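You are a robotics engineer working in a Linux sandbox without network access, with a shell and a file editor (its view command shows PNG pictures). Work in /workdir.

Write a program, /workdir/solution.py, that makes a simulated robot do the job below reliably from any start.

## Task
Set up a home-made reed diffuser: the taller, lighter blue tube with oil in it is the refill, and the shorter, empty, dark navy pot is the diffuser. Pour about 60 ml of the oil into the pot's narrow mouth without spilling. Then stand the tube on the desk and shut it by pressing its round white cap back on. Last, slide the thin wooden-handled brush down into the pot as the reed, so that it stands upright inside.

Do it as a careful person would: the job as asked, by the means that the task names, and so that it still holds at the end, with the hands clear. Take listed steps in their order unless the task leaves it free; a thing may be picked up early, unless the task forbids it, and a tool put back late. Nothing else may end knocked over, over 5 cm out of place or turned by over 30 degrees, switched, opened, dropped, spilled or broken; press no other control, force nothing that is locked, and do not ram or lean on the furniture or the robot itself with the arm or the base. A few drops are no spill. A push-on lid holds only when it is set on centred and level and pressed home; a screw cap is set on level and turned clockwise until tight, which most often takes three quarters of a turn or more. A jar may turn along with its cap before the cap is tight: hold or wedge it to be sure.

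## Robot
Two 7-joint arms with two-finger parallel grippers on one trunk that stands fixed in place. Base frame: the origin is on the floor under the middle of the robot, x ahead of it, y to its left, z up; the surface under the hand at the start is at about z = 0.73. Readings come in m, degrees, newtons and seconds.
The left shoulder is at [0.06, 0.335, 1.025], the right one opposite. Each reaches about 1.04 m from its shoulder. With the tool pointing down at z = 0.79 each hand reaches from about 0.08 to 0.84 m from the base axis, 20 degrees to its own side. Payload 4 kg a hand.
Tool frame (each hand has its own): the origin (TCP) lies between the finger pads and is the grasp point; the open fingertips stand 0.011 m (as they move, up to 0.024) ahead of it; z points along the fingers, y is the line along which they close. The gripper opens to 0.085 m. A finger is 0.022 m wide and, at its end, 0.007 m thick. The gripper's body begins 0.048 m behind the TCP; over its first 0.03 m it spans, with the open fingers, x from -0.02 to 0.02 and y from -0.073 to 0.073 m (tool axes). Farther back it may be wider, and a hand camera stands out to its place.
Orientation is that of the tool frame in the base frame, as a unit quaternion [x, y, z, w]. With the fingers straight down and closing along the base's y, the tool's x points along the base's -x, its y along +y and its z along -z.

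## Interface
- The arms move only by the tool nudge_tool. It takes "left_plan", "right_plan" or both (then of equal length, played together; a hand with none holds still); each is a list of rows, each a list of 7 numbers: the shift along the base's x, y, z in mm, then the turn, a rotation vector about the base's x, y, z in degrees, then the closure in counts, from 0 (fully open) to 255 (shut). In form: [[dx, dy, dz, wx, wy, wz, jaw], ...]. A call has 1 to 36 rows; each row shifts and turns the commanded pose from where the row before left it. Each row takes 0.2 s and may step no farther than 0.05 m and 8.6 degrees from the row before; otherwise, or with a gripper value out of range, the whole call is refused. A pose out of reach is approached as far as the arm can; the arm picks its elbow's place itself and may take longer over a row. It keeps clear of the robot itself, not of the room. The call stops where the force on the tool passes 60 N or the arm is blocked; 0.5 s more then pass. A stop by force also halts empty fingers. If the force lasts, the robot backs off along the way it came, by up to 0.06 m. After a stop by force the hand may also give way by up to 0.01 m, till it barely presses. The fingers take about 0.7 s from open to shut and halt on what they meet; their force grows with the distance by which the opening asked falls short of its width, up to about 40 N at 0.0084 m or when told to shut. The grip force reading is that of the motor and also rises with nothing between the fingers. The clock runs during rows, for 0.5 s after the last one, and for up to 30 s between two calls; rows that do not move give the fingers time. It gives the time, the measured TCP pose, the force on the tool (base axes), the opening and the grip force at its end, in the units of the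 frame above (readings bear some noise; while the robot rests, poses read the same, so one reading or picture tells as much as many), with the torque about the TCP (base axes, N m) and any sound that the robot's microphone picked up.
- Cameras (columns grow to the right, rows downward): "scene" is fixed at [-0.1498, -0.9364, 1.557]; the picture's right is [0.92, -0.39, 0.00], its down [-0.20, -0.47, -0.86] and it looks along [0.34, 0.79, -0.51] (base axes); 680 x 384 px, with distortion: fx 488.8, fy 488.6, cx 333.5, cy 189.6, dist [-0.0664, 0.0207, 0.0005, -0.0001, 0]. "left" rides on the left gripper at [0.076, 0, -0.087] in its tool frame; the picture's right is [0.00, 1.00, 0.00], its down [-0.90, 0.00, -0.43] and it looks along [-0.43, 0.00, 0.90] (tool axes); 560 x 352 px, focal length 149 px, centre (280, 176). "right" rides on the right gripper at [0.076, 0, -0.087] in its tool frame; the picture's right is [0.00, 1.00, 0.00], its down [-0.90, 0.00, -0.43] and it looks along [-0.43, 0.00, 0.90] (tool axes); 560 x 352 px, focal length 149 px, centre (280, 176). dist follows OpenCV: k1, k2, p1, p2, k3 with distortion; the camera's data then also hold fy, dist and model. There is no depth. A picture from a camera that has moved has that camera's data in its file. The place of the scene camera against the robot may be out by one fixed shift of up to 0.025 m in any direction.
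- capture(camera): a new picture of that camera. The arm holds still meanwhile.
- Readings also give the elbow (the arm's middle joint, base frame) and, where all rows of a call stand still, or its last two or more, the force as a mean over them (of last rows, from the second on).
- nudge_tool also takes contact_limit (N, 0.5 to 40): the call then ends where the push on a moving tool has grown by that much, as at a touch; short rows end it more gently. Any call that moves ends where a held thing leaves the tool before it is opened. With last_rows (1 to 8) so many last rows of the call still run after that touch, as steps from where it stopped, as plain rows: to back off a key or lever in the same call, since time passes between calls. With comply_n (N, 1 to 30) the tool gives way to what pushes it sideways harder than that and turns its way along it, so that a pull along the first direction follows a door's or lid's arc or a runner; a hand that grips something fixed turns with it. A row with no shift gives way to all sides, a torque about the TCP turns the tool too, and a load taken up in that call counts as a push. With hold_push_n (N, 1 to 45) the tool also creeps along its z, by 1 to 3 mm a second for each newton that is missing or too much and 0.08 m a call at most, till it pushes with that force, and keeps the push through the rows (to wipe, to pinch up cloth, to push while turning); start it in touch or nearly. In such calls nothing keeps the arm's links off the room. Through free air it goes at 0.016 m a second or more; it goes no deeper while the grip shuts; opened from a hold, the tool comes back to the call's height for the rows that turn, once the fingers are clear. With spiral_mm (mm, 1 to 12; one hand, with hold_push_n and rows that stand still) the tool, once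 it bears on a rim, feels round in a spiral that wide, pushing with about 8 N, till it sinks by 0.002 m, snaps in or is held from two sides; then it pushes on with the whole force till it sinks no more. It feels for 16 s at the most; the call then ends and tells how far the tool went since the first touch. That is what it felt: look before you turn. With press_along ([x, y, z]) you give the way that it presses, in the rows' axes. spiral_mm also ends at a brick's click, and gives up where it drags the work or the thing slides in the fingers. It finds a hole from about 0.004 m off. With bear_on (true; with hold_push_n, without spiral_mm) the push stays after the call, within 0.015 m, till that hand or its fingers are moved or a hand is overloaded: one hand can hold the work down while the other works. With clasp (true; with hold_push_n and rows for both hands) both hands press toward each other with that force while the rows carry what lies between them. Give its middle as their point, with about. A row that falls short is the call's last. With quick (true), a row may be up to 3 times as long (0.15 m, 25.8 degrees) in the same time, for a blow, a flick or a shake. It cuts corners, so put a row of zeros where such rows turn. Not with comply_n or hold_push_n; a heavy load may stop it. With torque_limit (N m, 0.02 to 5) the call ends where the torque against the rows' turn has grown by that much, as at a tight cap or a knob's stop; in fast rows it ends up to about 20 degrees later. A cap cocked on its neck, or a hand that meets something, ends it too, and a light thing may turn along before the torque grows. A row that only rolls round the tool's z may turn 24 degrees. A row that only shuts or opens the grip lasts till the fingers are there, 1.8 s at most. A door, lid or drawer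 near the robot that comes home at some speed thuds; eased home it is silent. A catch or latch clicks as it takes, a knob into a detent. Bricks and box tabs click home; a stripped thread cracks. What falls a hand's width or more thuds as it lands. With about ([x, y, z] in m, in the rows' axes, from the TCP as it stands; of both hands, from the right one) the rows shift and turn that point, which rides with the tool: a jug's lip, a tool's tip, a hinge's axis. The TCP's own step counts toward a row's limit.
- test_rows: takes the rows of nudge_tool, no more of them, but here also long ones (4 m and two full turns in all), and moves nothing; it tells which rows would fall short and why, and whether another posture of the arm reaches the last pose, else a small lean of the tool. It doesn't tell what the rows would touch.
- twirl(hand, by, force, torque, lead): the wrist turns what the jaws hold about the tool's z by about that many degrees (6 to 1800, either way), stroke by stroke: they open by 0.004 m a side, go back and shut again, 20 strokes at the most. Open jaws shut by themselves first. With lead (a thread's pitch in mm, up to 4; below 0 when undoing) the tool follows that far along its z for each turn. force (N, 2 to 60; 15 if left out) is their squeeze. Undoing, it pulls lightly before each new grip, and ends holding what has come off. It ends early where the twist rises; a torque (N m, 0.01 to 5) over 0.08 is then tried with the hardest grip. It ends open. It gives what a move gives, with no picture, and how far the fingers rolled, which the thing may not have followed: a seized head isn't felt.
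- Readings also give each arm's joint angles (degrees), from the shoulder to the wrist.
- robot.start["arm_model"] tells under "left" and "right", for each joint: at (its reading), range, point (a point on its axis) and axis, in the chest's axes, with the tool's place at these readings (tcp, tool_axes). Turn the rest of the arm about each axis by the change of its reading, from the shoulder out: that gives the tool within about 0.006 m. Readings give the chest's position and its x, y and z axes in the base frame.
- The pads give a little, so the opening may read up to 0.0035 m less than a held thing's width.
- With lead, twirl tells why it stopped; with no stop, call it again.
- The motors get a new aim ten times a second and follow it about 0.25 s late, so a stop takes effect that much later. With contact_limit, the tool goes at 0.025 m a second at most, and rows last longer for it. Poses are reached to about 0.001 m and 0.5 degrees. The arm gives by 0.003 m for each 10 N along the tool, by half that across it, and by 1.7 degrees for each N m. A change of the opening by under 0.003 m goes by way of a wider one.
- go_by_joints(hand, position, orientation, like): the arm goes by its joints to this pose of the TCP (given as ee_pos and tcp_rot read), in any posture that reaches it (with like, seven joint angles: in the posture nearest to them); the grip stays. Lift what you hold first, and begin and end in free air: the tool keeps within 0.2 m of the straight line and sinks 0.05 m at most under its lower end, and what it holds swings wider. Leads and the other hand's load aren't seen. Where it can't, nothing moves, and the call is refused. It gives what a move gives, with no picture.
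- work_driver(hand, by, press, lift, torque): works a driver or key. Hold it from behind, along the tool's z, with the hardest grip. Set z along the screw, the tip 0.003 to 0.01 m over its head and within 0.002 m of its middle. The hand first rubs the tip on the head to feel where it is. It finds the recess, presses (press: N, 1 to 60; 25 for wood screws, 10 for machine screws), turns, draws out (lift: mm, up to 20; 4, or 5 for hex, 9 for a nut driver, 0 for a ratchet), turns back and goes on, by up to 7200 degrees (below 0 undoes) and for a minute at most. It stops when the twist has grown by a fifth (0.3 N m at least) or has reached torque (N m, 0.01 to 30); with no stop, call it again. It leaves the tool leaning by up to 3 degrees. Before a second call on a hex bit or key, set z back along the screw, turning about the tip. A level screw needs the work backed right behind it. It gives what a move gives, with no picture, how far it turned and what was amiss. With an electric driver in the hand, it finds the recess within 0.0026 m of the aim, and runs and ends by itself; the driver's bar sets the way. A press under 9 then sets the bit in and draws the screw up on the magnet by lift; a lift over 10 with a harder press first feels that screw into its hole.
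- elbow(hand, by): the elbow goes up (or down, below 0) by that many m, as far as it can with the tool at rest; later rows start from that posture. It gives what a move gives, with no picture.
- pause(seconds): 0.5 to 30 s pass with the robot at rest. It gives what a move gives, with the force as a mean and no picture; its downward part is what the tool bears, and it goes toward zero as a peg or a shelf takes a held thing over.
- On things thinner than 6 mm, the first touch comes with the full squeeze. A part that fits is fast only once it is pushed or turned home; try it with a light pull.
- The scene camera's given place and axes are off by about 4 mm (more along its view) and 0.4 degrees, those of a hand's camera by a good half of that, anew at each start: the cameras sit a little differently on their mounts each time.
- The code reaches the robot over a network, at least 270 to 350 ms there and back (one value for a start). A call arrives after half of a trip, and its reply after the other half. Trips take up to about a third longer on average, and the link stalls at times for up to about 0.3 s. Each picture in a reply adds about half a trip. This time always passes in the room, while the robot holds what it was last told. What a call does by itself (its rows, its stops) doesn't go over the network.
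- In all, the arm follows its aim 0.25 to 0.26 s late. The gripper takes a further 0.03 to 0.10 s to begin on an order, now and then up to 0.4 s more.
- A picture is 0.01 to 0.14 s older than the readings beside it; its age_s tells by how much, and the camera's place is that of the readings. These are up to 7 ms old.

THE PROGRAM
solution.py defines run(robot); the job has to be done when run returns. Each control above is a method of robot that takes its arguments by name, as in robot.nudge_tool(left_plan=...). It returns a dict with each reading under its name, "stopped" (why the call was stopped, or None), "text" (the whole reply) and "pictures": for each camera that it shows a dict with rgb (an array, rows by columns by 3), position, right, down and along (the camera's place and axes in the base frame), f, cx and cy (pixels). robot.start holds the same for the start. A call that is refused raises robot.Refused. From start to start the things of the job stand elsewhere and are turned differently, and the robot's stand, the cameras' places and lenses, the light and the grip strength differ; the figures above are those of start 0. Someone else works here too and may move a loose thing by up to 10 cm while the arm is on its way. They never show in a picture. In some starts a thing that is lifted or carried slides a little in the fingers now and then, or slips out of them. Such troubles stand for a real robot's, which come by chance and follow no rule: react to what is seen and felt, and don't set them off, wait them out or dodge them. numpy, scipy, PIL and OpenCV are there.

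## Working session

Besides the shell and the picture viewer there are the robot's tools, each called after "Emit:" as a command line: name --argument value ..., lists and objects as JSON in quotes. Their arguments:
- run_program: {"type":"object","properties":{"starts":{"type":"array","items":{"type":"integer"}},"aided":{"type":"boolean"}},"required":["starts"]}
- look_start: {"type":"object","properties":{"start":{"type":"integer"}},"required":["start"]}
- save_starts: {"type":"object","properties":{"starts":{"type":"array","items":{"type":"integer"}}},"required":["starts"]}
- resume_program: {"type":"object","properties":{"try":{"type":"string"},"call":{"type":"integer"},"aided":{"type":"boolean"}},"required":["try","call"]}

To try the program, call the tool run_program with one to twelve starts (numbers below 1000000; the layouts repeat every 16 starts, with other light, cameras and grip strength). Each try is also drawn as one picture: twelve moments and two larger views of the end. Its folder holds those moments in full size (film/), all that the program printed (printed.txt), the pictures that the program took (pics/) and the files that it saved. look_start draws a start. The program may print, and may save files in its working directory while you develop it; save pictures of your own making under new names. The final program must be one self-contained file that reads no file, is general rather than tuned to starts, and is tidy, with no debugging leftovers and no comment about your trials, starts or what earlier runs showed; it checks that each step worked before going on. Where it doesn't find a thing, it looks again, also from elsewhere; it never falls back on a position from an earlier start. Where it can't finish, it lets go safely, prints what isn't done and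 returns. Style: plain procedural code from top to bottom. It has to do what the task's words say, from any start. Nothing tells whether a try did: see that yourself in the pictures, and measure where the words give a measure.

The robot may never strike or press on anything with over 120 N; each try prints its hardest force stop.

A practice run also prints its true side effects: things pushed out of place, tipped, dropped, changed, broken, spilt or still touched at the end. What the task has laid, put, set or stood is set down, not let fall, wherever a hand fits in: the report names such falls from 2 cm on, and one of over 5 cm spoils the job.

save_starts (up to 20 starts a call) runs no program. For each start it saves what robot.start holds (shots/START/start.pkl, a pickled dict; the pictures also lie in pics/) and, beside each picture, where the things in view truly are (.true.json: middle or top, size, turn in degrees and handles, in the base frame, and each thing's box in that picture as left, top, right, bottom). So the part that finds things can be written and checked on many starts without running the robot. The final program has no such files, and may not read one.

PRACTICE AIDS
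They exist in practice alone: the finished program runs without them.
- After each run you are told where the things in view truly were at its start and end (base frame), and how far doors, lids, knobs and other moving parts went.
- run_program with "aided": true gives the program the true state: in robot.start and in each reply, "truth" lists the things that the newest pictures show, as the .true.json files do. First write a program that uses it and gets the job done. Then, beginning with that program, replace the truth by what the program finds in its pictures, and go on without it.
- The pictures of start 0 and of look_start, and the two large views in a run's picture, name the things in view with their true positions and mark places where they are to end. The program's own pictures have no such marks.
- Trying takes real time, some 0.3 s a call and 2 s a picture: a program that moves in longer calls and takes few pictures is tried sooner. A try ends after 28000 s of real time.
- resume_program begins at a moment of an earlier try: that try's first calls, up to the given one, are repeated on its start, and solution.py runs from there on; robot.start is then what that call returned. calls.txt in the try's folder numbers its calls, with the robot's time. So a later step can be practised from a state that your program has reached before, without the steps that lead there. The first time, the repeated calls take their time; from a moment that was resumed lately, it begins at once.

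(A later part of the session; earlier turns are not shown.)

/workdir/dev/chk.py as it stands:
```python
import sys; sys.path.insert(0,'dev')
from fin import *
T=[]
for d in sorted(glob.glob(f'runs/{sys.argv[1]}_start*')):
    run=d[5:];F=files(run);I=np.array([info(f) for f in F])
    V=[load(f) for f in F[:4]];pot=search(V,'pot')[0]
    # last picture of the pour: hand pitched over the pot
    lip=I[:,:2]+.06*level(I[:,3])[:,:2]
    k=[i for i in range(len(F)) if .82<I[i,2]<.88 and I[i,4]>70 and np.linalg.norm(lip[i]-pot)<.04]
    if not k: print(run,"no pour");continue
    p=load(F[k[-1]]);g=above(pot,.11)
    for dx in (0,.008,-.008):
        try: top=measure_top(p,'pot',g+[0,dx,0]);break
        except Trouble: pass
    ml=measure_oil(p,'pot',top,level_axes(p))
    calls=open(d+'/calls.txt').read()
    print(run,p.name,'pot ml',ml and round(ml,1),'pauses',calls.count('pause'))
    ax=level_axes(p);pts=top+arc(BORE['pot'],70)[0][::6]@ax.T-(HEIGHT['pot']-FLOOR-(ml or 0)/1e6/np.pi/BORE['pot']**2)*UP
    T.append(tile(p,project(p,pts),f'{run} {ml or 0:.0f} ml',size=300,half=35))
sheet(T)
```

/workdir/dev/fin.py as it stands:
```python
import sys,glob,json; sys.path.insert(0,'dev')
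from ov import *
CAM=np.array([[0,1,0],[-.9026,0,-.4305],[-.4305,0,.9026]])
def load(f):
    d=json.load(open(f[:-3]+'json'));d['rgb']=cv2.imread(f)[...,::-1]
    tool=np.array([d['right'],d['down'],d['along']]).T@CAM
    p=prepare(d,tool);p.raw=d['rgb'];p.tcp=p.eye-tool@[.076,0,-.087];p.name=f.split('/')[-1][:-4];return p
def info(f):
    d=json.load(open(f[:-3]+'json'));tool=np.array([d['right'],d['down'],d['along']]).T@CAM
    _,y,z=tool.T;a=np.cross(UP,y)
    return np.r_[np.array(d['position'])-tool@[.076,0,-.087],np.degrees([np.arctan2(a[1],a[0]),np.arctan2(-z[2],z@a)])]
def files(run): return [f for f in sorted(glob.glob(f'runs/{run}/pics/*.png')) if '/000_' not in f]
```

Emit:
run_program --starts '[141,149,150,151,152,153,154,155,156,157,158,159]'

```text
start 141: the program ran to its end; ended at 389 s after 145 calls; force stops 0; side effects: none; picture: runs/064_start141/film.png
truly, at the start (base frame, m): ball tube middle [0.394, 0.042, 0.797], turned -61.0 degrees; brush pot middle [0.41, 0.336, 0.785], turned -92.0 degrees; dusting brush middle [0.4, -0.172, 0.734], turned -180.0 degrees; brush pot top [0.41, 0.336, 0.736], turned -92.0 degrees; mug middle [0.57, 0.35, 0.777], turned -140.0 degrees; sponge middle [0.545, 0.18, 0.746]; ball tube cap middle [0.35, -0.1, 0.741], turned 180.0 degrees; plastic tub middle [0.817, 0.062, 0.956], turned -180.0 degrees
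truly, at the end (base frame, m): ball tube middle [0.426, 0.075, 0.797], turned -62.0 degrees; brush pot middle [0.41, 0.336, 0.785], turned -92.0 degrees; dusting brush middle [0.406, 0.317, 0.834], turned 164.0 degrees; brush pot top [0.41, 0.336, 0.736], turned -92.0 degrees; mug middle [0.57, 0.35, 0.777], turned -140.0 degrees; ball tube cap middle [0.426, 0.075, 0.869], turned -179.0 degrees; usb stick middle [0.586, -0.275, 0.734], turned -110.0 degrees; sponge middle [0.545, 0.18, 0.746]; table tennis ball middle [0.585, -0.13, 0.754], turned 179.0 degrees; cracked ball middle [0.646, -0.147, 0.751], turned -83.0 degrees; plastic tub middle [0.817, 0.062, 0.956], turned -180.0 degrees; table tennis ball middle [0.57, -0.065, 0.754], turned -15.0 degrees; table tennis ball middle [0.64, -0.075, 0.754], turned 82.0 degrees; ball tray middle [0.61, -0.08, 0.746], turned -180.0 degrees; gamepad plug middle [0.673, -0.511, 0.742], turned 13.0 degrees; wooden riser middle [0.817, 0.062, 0.809], turned -180.0 degrees

start 149: the program ran to its end; ended at 372 s after 141 calls; force stops 0; side effects: none; picture: runs/064_start149/film.png
truly, at the start (base frame, m): ball tube middle [0.417, -0.045, 0.797], turned -155.0 degrees; brush pot middle [0.52, 0.017, 0.785], turned 85.0 degrees; dusting brush middle [0.4, -0.222, 0.734], turned -180.0 degrees; brush pot top [0.52, 0.017, 0.736], turned 85.0 degrees; sponge middle [0.545, 0.13, 0.746]; mug middle [0.57, 0.3, 0.777], turned -140.0 degrees; table tennis ball middle [0.598, -0.07, 0.754], turned -112.0 degrees; plastic tub middle [0.817, 0.012, 0.956], turned 180.0 degrees; table tennis ball middle [0.57, -0.115, 0.754], turned -15.0 degrees; table tennis ball middle [0.65, -0.065, 0.754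], turned 151.0 degrees; ball tube cap middle [0.35, -0.15, 0.741], turned 180.0 degrees; table tennis ball middle [0.64, -0.125, 0.754], turned 82.0 degrees; wooden riser middle [0.817, 0.012, 0.809], turned 180.0 degrees; ball tray middle [0.61, -0.13, 0.746], turned 180.0 degrees
truly, at the end (base frame, m): ball tube middle [0.38, 0.014, 0.797], turned -157.0 degrees; brush pot middle [0.52, 0.017, 0.785], turned 85.0 degrees; dusting brush middle [0.518, -0.003, 0.833], turned 177.0 degrees; brush pot top [0.52, 0.017, 0.736], turned 85.0 degrees; mug middle [0.57, 0.3, 0.777], turned -140.0 degrees; table tennis ball middle [0.585, -0.18, 0.754], turned 179.0 degrees; usb stick middle [0.586, -0.325, 0.734], turned -110.0 degrees; cracked ball middle [0.646, -0.197, 0.751], turned -83.0 degrees; sponge middle [0.545, 0.13, 0.746]; table tennis ball middle [0.57, -0.115, 0.754], turned -15.0 degrees; ball tube cap middle [0.38, 0.014, 0.868], turned 180.0 degrees; table tennis ball middle [0.64, -0.125, 0.754], turned 82.0 degrees; ball tray middle [0.61, -0.13, 0.746], turned 180.0 degrees; table tennis ball middle [0.598, -0.07, 0.754], turned -112.0 degrees; plastic tub middle [0.817, 0.012, 0.956], turned 180.0 degrees; table tennis ball middle [0.65, -0.065, 0.754], turned 151.0 degrees

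start 150: the program ran to its end; ended at 368 s after 137 calls; force stops 0; side effects: none; picture: runs/064_start150/film.png
truly, at the start (base frame, m): ball tube middle [0.376, -0.015, 0.797], turned 63.0 degrees; brush pot middle [0.279, 0.028, 0.785], turned 151.0 degrees; dusting brush middle [0.4, -0.222, 0.734], turned -180.0 degrees; brush pot top [0.279, 0.028, 0.736], turned 151.0 degrees; sponge middle [0.545, 0.13, 0.746]; mug middle [0.57, 0.3, 0.777], turned -140.0 degrees; table tennis ball middle [0.598, -0.07, 0.754], turned -112.0 degrees; plastic tub middle [0.817, 0.012, 0.956], turned 180.0 degrees; table tennis ball middle [0.57, -0.115, 0.754], turned -15.0 degrees; table tennis ball middle [0.65, -0.065, 0.754], turned 151.0 degrees; ball tube cap middle [0.35, -0.15, 0.741], turned 180.0 degrees; table tennis ball middle [0.64, -0.125, 0.754], turned 82.0 degrees; ball tray middle [0.61, -0.13, 0.746], turned 180.0 degrees; wooden riser middle [0.817, 0.012, 0.809], turned 180.0 degrees
truly, at the end (base frame, m): ball tube middle [0.417, 0.027, 0.797], turned 64.0 degrees; brush pot middle [0.279, 0.028, 0.785], turned 151.0 degrees; dusting brush middle [0.288, 0.01, 0.834], turned -149.0 degrees; brush pot top [0.279, 0.028, 0.736], turned 151.0 degrees; mug middle [0.57, 0.3, 0.777], turned -140.0 degrees; table tennis ball middle [0.585, -0.18, 0.754], turned 179.0 degrees; usb stick middle [0.586, -0.325, 0.734], turned -110.0 degrees; ball tube cap middle [0.417, 0.027, 0.868], turned 180.0 degrees; cracked ball middle [0.646, -0.197, 0.751], turned -83.0 degrees; sponge middle [0.545, 0.13, 0.746]; table tennis ball middle [0.57, -0.115, 0.754], turned -15.0 degrees; table tennis ball middle [0.64, -0.125,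 0.754], turned 82.0 degrees; ball tray middle [0.61, -0.13, 0.746], turned 180.0 degrees; table tennis ball middle [0.598, -0.07, 0.754], turned -112.0 degrees; table tennis ball middle [0.65, -0.065, 0.754], turned 151.0 degrees

start 151: the program ran to its end; ended at 352 s after 139 calls; force stops 0; side effects: none; picture: runs/064_start151/film.png
truly, at the start (base frame, m): ball tube middle [0.447, -0.066, 0.797], turned -112.0 degrees; brush pot middle [0.481, 0.093, 0.785], turned -67.0 degrees; dusting brush middle [0.45, -0.222, 0.734], turned -180.0 degrees; brush pot top [0.481, 0.093, 0.736], turned -67.0 degrees; ball tube cap middle [0.4, -0.15, 0.741], turned 180.0 degrees
truly, at the end (base frame, m): ball tube middle [0.386, -0.006, 0.797], turned -113.0 degrees; brush pot middle [0.481, 0.093, 0.785], turned -67.0 degrees; dusting brush middle [0.491, 0.075, 0.834], turned -150.0 degrees; brush pot top [0.481, 0.093, 0.736], turned -67.0 degrees; mug middle [0.62, 0.3, 0.777], turned -140.0 degrees; table tennis ball middle [0.635, -0.18, 0.754], turned 179.0 degrees; usb stick middle [0.636, -0.325, 0.734], turned -110.0 degrees; cracked ball middle [0.696, -0.197, 0.751], turned -83.0 degrees; sponge middle [0.595, 0.13, 0.746]; table tennis ball middle [0.62, -0.115, 0.754], turned -15.0 degrees; ball tube cap middle [0.386, -0.006, 0.868], turned -180.0 degrees; table tennis ball middle [0.69, -0.125, 0.754], turned 82.0 degrees; ball tray middle [0.66, -0.13, 0.746], turned 180.0 degrees; table tennis ball middle [0.648, -0.07, 0.754], turned -112.0 degrees; table tennis ball middle [0.7, -0.065, 0.754], turned 151.0 degrees

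start 152: the program ran to its end; ended at 410 s after 159 calls; force stops 0; side effects: none; picture: runs/064_start152/film.png
truly, at the start (base frame, m): ball tube middle [0.457, -0.074, 0.797], turned 124.0 degrees; brush pot middle [0.409, 0.01, 0.785], turned 139.0 degrees; dusting brush middle [0.4, -0.222, 0.734], turned -180.0 degrees; brush pot top [0.409, 0.01, 0.736], turned 139.0 degrees; table tennis ball middle [0.585, -0.18, 0.754], turned 179.0 degrees; usb stick middle [0.586, -0.325, 0.734], turned -110.0 degrees; table tennis ball middle [0.57, -0.115, 0.754], turned -15.0 degrees; ball tube cap middle [0.35, -0.15, 0.741], turned 180.0 degrees; cracked ball middle [0.646, -0.197, 0.751], turned -83.0 degrees; table tennis ball middle [0.64, -0.125, 0.754], turned 82.0 degrees; ball tray middle [0.61, -0.13, 0.746], turned -180.0 degrees; table tennis ball middle [0.598, -0.07, 0.754], turned -112.0 degrees; sponge middle [0.545, 0.13, 0.746]; plastic tub middle [0.817, 0.012, 0.956], turned -180.0 degrees; table tennis ball middle [0.65, -0.065, 0.754], turned 151.0 degrees
truly, at the end (base frame, m): ball tube middle [0.489, -0.079, 0.797], turned 124.0 degrees; brush pot middle [0.409, 0.01, 0.785], turned 139.0 degrees; dusting brush middle [0.392, 0.001, 0.833], turned 119.0 degrees; brush pot top [0.409, 0.01, 0.736], turned 139.0 degrees; ball tube cap middle [0.489, -0.079, 0.868], turned 179.0 degrees; mug middle [0.57, 0.3, 0.777], turned -140.0 degrees; table tennis ball middle [0.585, -0.18, 0.754], turned 179.0 degrees; usb stick middle [0.586, -0.325, 0.734], turned -110.0 degrees; cracked ball middle [0.646, -0.197, 0.751], turned -83.0 degrees; sponge middle [0.545, 0.13, 0.746]; table tennis ball middle [0.57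, -0.115, 0.754], turned -15.0 degrees; table tennis ball middle [0.64, -0.125, 0.754], turned 82.0 degrees; ball tray middle [0.61, -0.13, 0.746], turned -180.0 degrees; table tennis ball middle [0.598, -0.07, 0.754], turned -112.0 degrees; plastic tub middle [0.817, 0.012, 0.956], turned -180.0 degrees; table tennis ball middle [0.65, -0.065, 0.754], turned 151.0 degrees
While capping the tube: a move was stopped in row 7 (left hand): the held thing left the tool; the commanded pose is now the measured one.

start 153: the program ran to its end; ended at 369 s after 137 calls; force stops 0; side effects: none; picture: runs/064_start153/film.png
truly, at the start (base frame, m): ball tube middle [0.456, -0.059, 0.797], turned -24.0 degrees; brush pot middle [0.567, -0.033, 0.785], turned -17.0 degrees; dusting brush middle [0.45, -0.272, 0.734], turned -180.0 degrees; brush pot top [0.567, -0.033, 0.736], turned -17.0 degrees; ball tube cap middle [0.4, -0.2, 0.741], turned 180.0 degrees; table tennis ball middle [0.635, -0.23, 0.754], turned 179.0 degrees; table tennis ball middle [0.62, -0.165, 0.754], turned -15.0 degrees; cracked ball middle [0.696, -0.247, 0.751], turned -83.0 degrees; usb stick middle [0.636, -0.375, 0.734], turned -110.0 degrees; table tennis ball middle [0.648, -0.12, 0.754], turned -112.0 degrees; ball tray middle [0.66, -0.18, 0.746], turned 180.0 degrees; table tennis ball middle [0.69, -0.175, 0.754], turned 82.0 degrees; table tennis ball middle [0.7, -0.115, 0.754], turned 151.0 degrees
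truly, at the end (base frame, m): ball tube middle [0.428, -0.039, 0.797], turned -24.0 degrees; brush pot middle [0.567, -0.033, 0.785], turned -17.0 degrees; dusting brush middle [0.566, -0.053, 0.834], turned -178.0 degrees; brush pot top [0.567, -0.033, 0.736], turned -17.0 degrees; mug middle [0.62, 0.25, 0.777], turned -140.0 degrees; ball tube cap middle [0.428, -0.039, 0.869], turned -180.0 degrees; table tennis ball middle [0.635, -0.23, 0.754], turned 179.0 degrees; table tennis ball middle [0.62, -0.165, 0.754], turned -15.0 degrees; cracked ball middle [0.696, -0.247, 0.751], turned -83.0 degrees; usb stick middle [0.636, -0.375, 0.734], turned -110.0 degrees; table tennis ball middle [0.69, -0.175, 0.754], turned 82.0 degrees; ball tray middle [0.66, -0.18, 0.746], turned 180.0 degrees; table tennis ball middle [0.648, -0.12, 0.754], turned -112.0 degrees; sponge middle [0.595, 0.08, 0.746]; table tennis ball middle [0.7, -0.115, 0.754], turned 151.0 degrees; plastic tub middle [0.867, -0.038, 0.956], turned 180.0 degrees

start 154: the program ran to its end; ended at 461 s after 174 calls; force stops 0; side effects: none; picture: runs/064_start154/film.png
truly, at the start (base frame, m): ball tube middle [0.398, -0.071, 0.797], turned 34.0 degrees; brush pot middle [0.34, 0.163, 0.785], turned 102.0 degrees; dusting brush middle [0.4, -0.222, 0.734], turned -180.0 degrees; brush pot top [0.34, 0.163, 0.736], turned 102.0 degrees; sponge middle [0.545, 0.13, 0.746]; mug middle [0.57, 0.3, 0.777], turned -140.0 degrees; ball tube cap middle [0.35, -0.15, 0.741], turned 180.0 degrees; table tennis ball middle [0.585, -0.18, 0.754], turned 179.0 degrees
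truly, at the end (base frame, m): ball tube middle [0.399, 0.023, 0.797], turned 35.0 degrees; brush pot middle [0.34, 0.163, 0.785], turned 102.0 degrees; dusting brush middle [0.321, 0.163, 0.833], turned 89.0 degrees; brush pot top [0.34, 0.163, 0.736], turned 102.0 degrees; mug middle [0.57, 0.3, 0.777], turned -140.0 degrees; table tennis ball middle [0.585, -0.18, 0.754], turned 179.0 degrees; usb stick middle [0.586, -0.325, 0.734], turned -110.0 degrees; cracked ball middle [0.646, -0.197, 0.751], turned -83.0 degrees; ball tube cap middle [0.399, 0.023, 0.868], turned 180.0 degrees; sponge middle [0.545, 0.13, 0.746]; table tennis ball middle [0.57, -0.115, 0.754], turned -15.0 degrees; table tennis ball middle [0.64, -0.125, 0.754], turned 82.0 degrees; ball tray middle [0.61, -0.13, 0.746], turned -180.0 degrees; table tennis ball middle [0.598, -0.07, 0.754], turned -112.0 degrees; table tennis ball middle [0.65, -0.065, 0.754], turned 151.0 degrees
While bringing the brush to the pot: a move was stopped in row 5 (right hand): the held thing left the tool; the commanded pose is now the measured one.
While standing the brush in the pot: the brush does not stand in the pot.

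start 155: the program ran to its end; ended at 370 s after 141 calls; force stops 0; side effects: none; picture: runs/064_start155/film.png
truly, at the start (base frame, m): ball tube middle [0.505, -0.055, 0.797], turned -123.0 degrees; brush pot middle [0.396, -0.064, 0.785], turned 132.0 degrees; dusting brush middle [0.45, -0.272, 0.734], turned -180.0 degrees; brush pot top [0.396, -0.064, 0.736], turned 132.0 degrees; sponge middle [0.595, 0.08, 0.746]; ball tube cap middle [0.4, -0.2, 0.741], turned 180.0 degrees; plastic tub middle [0.867, -0.038, 0.956], turned 180.0 degrees; table tennis ball middle [0.635, -0.23, 0.754], turned 179.0 degrees; mug middle [0.62, 0.25, 0.777], turned -140.0 degrees; table tennis ball middle [0.62, -0.165, 0.754], turned -15.0 degrees; table tennis ball middle [0.648, -0.12, 0.754], turned -112.0 degrees; usb stick middle [0.636, -0.375, 0.734], turned -110.0 degrees; table tennis ball middle [0.7, -0.115, 0.754], turned 151.0 degrees; cracked ball middle [0.696, -0.247, 0.751], turned -83.0 degrees; wooden riser middle [0.867, -0.038, 0.809], turned 180.0 degrees; ball tray middle [0.66, -0.18, 0.746], turned 180.0 degrees
truly, at the end (base frame, m): ball tube middle [0.526, -0.052, 0.797], turned -124.0 degrees; brush pot middle [0.396, -0.064, 0.785], turned 132.0 degrees; dusting brush middle [0.398, -0.083, 0.833], turned -164.0 degrees; brush pot top [0.396, -0.064, 0.736], turned 132.0 degrees; ball tube cap middle [0.526, -0.052, 0.868], turned 180.0 degrees; mug middle [0.62, 0.25, 0.777], turned -140.0 degrees; table tennis ball middle [0.635, -0.23, 0.754], turned 179.0 degrees; table tennis ball middle [0.62, -0.165, 0.754], turned -15.0 degrees; cracked ball middle [0.696, -0.247, 0.751], turned -83.0 degrees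; usb stick middle [0.636, -0.375, 0.734], turned -110.0 degrees; table tennis ball middle [0.69, -0.175, 0.754], turned 82.0 degrees; ball tray middle [0.66, -0.18, 0.746], turned 180.0 degrees; table tennis ball middle [0.648, -0.12, 0.754], turned -112.0 degrees; sponge middle [0.595, 0.08, 0.746]; table tennis ball middle [0.7, -0.115, 0.754], turned 151.0 degrees; plastic tub middle [0.867, -0.038, 0.956], turned 180.0 degrees

start 156: the program ran to its end; ended at 439 s after 174 calls; force stops 0; side effects: none; picture: runs/064_start156/film.png
truly, at the start (base frame, m): ball tube middle [0.495, -0.145, 0.797], turned -85.0 degrees; brush pot middle [0.364, -0.116, 0.785], turned -39.0 degrees; dusting brush middle [0.4, -0.272, 0.734], turned -180.0 degrees; brush pot top [0.364, -0.116, 0.736], turned -39.0 degrees; plastic tub middle [0.817, -0.038, 0.956], turned -180.0 degrees; sponge middle [0.545, 0.08, 0.746]; table tennis ball middle [0.598, -0.12, 0.754], turned -112.0 degrees; wooden riser middle [0.817, -0.038, 0.809], turned -180.0 degrees; table tennis ball middle [0.65, -0.115, 0.754], turned 151.0 degrees; table tennis ball middle [0.57, -0.165, 0.754], turned -15.0 degrees; table tennis ball middle [0.64, -0.175, 0.754], turned 82.0 degrees; ball tray middle [0.61, -0.18, 0.746], turned -180.0 degrees; mug middle [0.57, 0.25, 0.777], turned -140.0 degrees; table tennis ball middle [0.585, -0.23, 0.754], turned 179.0 degrees; cracked ball middle [0.646, -0.247, 0.751], turned -83.0 degrees; ball tube cap middle [0.35, -0.2, 0.741], turned 180.0 degrees
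truly, at the end (base frame, m): ball tube middle [0.491, -0.098, 0.797], turned -84.0 degrees; brush pot middle [0.364, -0.116, 0.785], turned -39.0 degrees; dusting brush middle [0.373, -0.134, 0.834], turned -149.0 degrees; brush pot top [0.364, -0.116, 0.736], turned -39.0 degrees; ball tube cap middle [0.491, -0.098, 0.869], turned 176.0 degrees; mug middle [0.57, 0.25, 0.777], turned -140.0 degrees; table tennis ball middle [0.585, -0.23, 0.754], turned 179.0 degrees; cracked ball middle [0.646, -0.247, 0.751], turned -83.0 degrees; table tennis ball middle [0.57, -0.165, 0.754], turned -15.0 degrees; usb stick middle [0.586, -0.375, 0.734], turned -110.0 degrees; table tennis ball middle [0.64, -0.175, 0.754], turned 82.0 degrees; ball tray middle [0.61, -0.18, 0.746], turned -180.0 degrees; table tennis ball middle [0.598, -0.12, 0.754], turned -112.0 degrees; table tennis ball middle [0.65, -0.115, 0.754], turned 151.0 degrees; sponge middle [0.545, 0.08, 0.746]
While bringing the brush to the pot: a move was stopped in row 5 (right hand): the held thing left the tool; the commanded pose is now the measured one.
While standing the brush in the pot: the brush does not stand in the pot.

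start 157: the program ran to its end; ended at 388 s after 143 calls; force stops 0; side effects: none; picture: runs/064_start157/film.png
truly, at the start (base frame, m): ball tube middle [0.394, 0.042, 0.797], turned -61.0 degrees; brush pot middle [0.41, 0.336, 0.785], turned -92.0 degrees; dusting brush middle [0.4, -0.172, 0.734], turned -180.0 degrees; brush pot top [0.41, 0.336, 0.736], turned -92.0 degrees; ball tube cap middle [0.35, -0.1, 0.741], turned 180.0 degrees; table tennis ball middle [0.57, -0.065, 0.754], turned -15.0 degrees; table tennis ball middle [0.585, -0.13, 0.754], turned 179.0 degrees; table tennis ball middle [0.598, -0.02, 0.754], turned -112.0 degrees; ball tray middle [0.61, -0.08, 0.746], turned -180.0 degrees; table tennis ball middle [0.64, -0.075, 0.754], turned 82.0 degrees; cracked ball middle [0.646, -0.147, 0.751], turned -83.0 degrees; usb stick middle [0.586, -0.275, 0.734], turned -110.0 degrees; table tennis ball middle [0.65, -0.015, 0.754], turned 151.0 degrees; mug middle [0.57, 0.35, 0.777], turned -140.0 degrees; plastic tub middle [0.817, 0.062, 0.956], turned -180.0 degrees; sponge middle [0.545, 0.18, 0.746]
truly, at the end (base frame, m): ball tube middle [0.405, 0.082, 0.797], turned -60.0 degrees; brush pot middle [0.41, 0.336, 0.785], turned -92.0 degrees; dusting brush middle [0.414, 0.317, 0.834], turned -166.0 degrees; brush pot top [0.41, 0.336, 0.736], turned -92.0 degrees; mug middle [0.57, 0.35, 0.777], turned -140.0 degrees; ball tube cap middle [0.404, 0.082, 0.869], turned 180.0 degrees; usb stick middle [0.586, -0.275, 0.734], turned -110.0 degrees; sponge middle [0.545, 0.18, 0.746]; table tennis ball middle [0.585, -0.13, 0.754], turned 179.0 degrees; cracked ball middle [0.646, -0.147, 0.751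], turned -83.0 degrees; plastic tub middle [0.817, 0.062, 0.956], turned -180.0 degrees; table tennis ball middle [0.57, -0.065, 0.754], turned -15.0 degrees; table tennis ball middle [0.64, -0.075, 0.754], turned 82.0 degrees; ball tray middle [0.61, -0.08, 0.746], turned -180.0 degrees; gamepad plug middle [0.673, -0.511, 0.742], turned 13.0 degrees; wooden riser middle [0.817, 0.062, 0.809], turned -180.0 degrees

start 158: the program ran to its end; ended at 457 s after 178 calls; force stops 0; side effects: none; picture: runs/064_start158/film.png
truly, at the start (base frame, m): ball tube middle [0.489, -0.12, 0.797], turned -121.0 degrees; brush pot middle [0.347, 0.058, 0.785], turned -38.0 degrees; dusting brush middle [0.4, -0.222, 0.734], turned -180.0 degrees; brush pot top [0.347, 0.058, 0.736], turned -38.0 degrees; sponge middle [0.545, 0.13, 0.746]; usb stick middle [0.586, -0.325, 0.734], turned -110.0 degrees; table tennis ball middle [0.585, -0.18, 0.754], turned 179.0 degrees; ball tube cap middle [0.35, -0.15, 0.741], turned 180.0 degrees; mug middle [0.57, 0.3, 0.777], turned -140.0 degrees; table tennis ball middle [0.57, -0.115, 0.754], turned -15.0 degrees; cracked ball middle [0.646, -0.197, 0.751], turned -83.0 degrees; plastic tub middle [0.817, 0.012, 0.956], turned 180.0 degrees; table tennis ball middle [0.598, -0.07, 0.754], turned -112.0 degrees; ball tray middle [0.61, -0.13, 0.746], turned 180.0 degrees; table tennis ball middle [0.64, -0.125, 0.754], turned 82.0 degrees; table tennis ball middle [0.65, -0.065, 0.754], turned 151.0 degrees
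truly, at the end (base frame, m): ball tube middle [0.493, -0.047, 0.797], turned -127.0 degrees; brush pot middle [0.347, 0.058, 0.785], turned -38.0 degrees; dusting brush middle [0.353, 0.04, 0.833], turned -165.0 degrees; brush pot top [0.347, 0.058, 0.736], turned -38.0 degrees; mug middle [0.57, 0.3, 0.777], turned -140.0 degrees; ball tube cap middle [0.493, -0.047, 0.868], turned 180.0 degrees; table tennis ball middle [0.585, -0.18, 0.754], turned 179.0 degrees; usb stick middle [0.586, -0.325, 0.734], turned -110.0 degrees; cracked ball middle [0.646, -0.197, 0.751], turned -83.0 degrees; table tennis ball middle [0.57, -0.115, 0.754], turned -15.0 degrees; sponge middle [0.545, 0.13, 0.746]; table tennis ball middle [0.64, -0.125, 0.754], turned 82.0 degrees; ball tray middle [0.61, -0.13, 0.746], turned 180.0 degrees; table tennis ball middle [0.598, -0.07, 0.754], turned -112.0 degrees; table tennis ball middle [0.65, -0.065, 0.754], turned 151.0 degrees
While pouring the oil and standing the tube on the desk: the tube has slipped in the fingers.

start 159: the program ran to its end; ended at 394 s after 151 calls; force stops 0; side effects: none; picture: runs/064_start159/film.png
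truly, at the start (base frame, m): ball tube middle [0.489, -0.079, 0.797], turned -66.0 degrees; brush pot middle [0.45, 0.331, 0.785], turned -115.0 degrees; dusting brush middle [0.4, -0.222, 0.734], turned -180.0 degrees; brush pot top [0.45, 0.331, 0.736], turned -115.0 degrees; mug middle [0.57, 0.3, 0.777], turned -140.0 degrees; sponge middle [0.545, 0.13, 0.746]; ball tube cap middle [0.35, -0.15, 0.741], turned 180.0 degrees; table tennis ball middle [0.57, -0.115, 0.754], turned -15.0 degrees; table tennis ball middle [0.585, -0.18, 0.754], turned 179.0 degrees; table tennis ball middle [0.598, -0.07, 0.754], turned -112.0 degrees; plastic tub middle [0.817, 0.012, 0.956], turned 180.0 degrees; table tennis ball middle [0.64, -0.125, 0.754], turned 82.0 degrees; ball tray middle [0.61, -0.13, 0.746], turned 180.0 degrees; cracked ball middle [0.646, -0.197, 0.751], turned -83.0 degrees; table tennis ball middle [0.65, -0.065, 0.754], turned 151.0 degrees
truly, at the end (base frame, m): ball tube middle [0.474, -0.008, 0.797], turned -66.0 degrees; brush pot middle [0.45, 0.331, 0.785], turned -115.0 degrees; dusting brush middle [0.443, 0.312, 0.834], turned 165.0 degrees; brush pot top [0.45, 0.331, 0.736], turned -115.0 degrees; mug middle [0.57, 0.3, 0.777], turned -140.0 degrees; table tennis ball middle [0.585, -0.18, 0.754], turned 179.0 degrees; usb stick middle [0.586, -0.325, 0.734], turned -110.0 degrees; ball tube cap middle [0.474, -0.008, 0.868], turned -180.0 degrees; cracked ball middle [0.646, -0.197, 0.751], turned -83.0 degrees; sponge middle [0.545, 0.13, 0.746]; table tennis ball middle [0.57, -0.115, 0.754], turned -15.0 degrees; table tennis ball middle [0.64, -0.125, 0.754], turned 82.0 degrees; ball tray middle [0.61, -0.13, 0.746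], turned 180.0 degrees; table tennis ball middle [0.598, -0.07, 0.754], turned -112.0 degrees; plastic tub middle [0.817, 0.012, 0.956], turned 180.0 degrees; table tennis ball middle [0.65, -0.065, 0.754], turned 151.0 degrees
```

```bash
cd /workdir && python dev/chk.py 064 && ls runs/064_start152/film
```

```text
064_start141 059_left pot ml 63.6 pauses 2
064_start149 053_left pot ml 54.9 pauses 2
064_start150 053_right pot ml 63.3 pauses 2
064_start151 056_left pot ml 61.6 pauses 2
064_start152 053_right pot ml 58.2 pauses 2
064_start153 053_right pot ml 58.6 pauses 2
064_start154 056_right pot ml 61.0 pauses 2
064_start155 056_right pot ml 60.3 pauses 2
064_start156 056_left pot ml 61.4 pauses 2
064_start157 059_left pot ml 64.2 pauses 2
064_start158 100_left pot ml 60.4 pauses 2
064_start159 065_left pot ml 58.8 pauses 2
00_0s.png
01_25s.png
02_51s.png
03_84s.png
04_105s.png
05_129s.png
06_156s.png
07_194s.png
08_231s.png
09_292s.png
10_354s.png
11_410s.png
```

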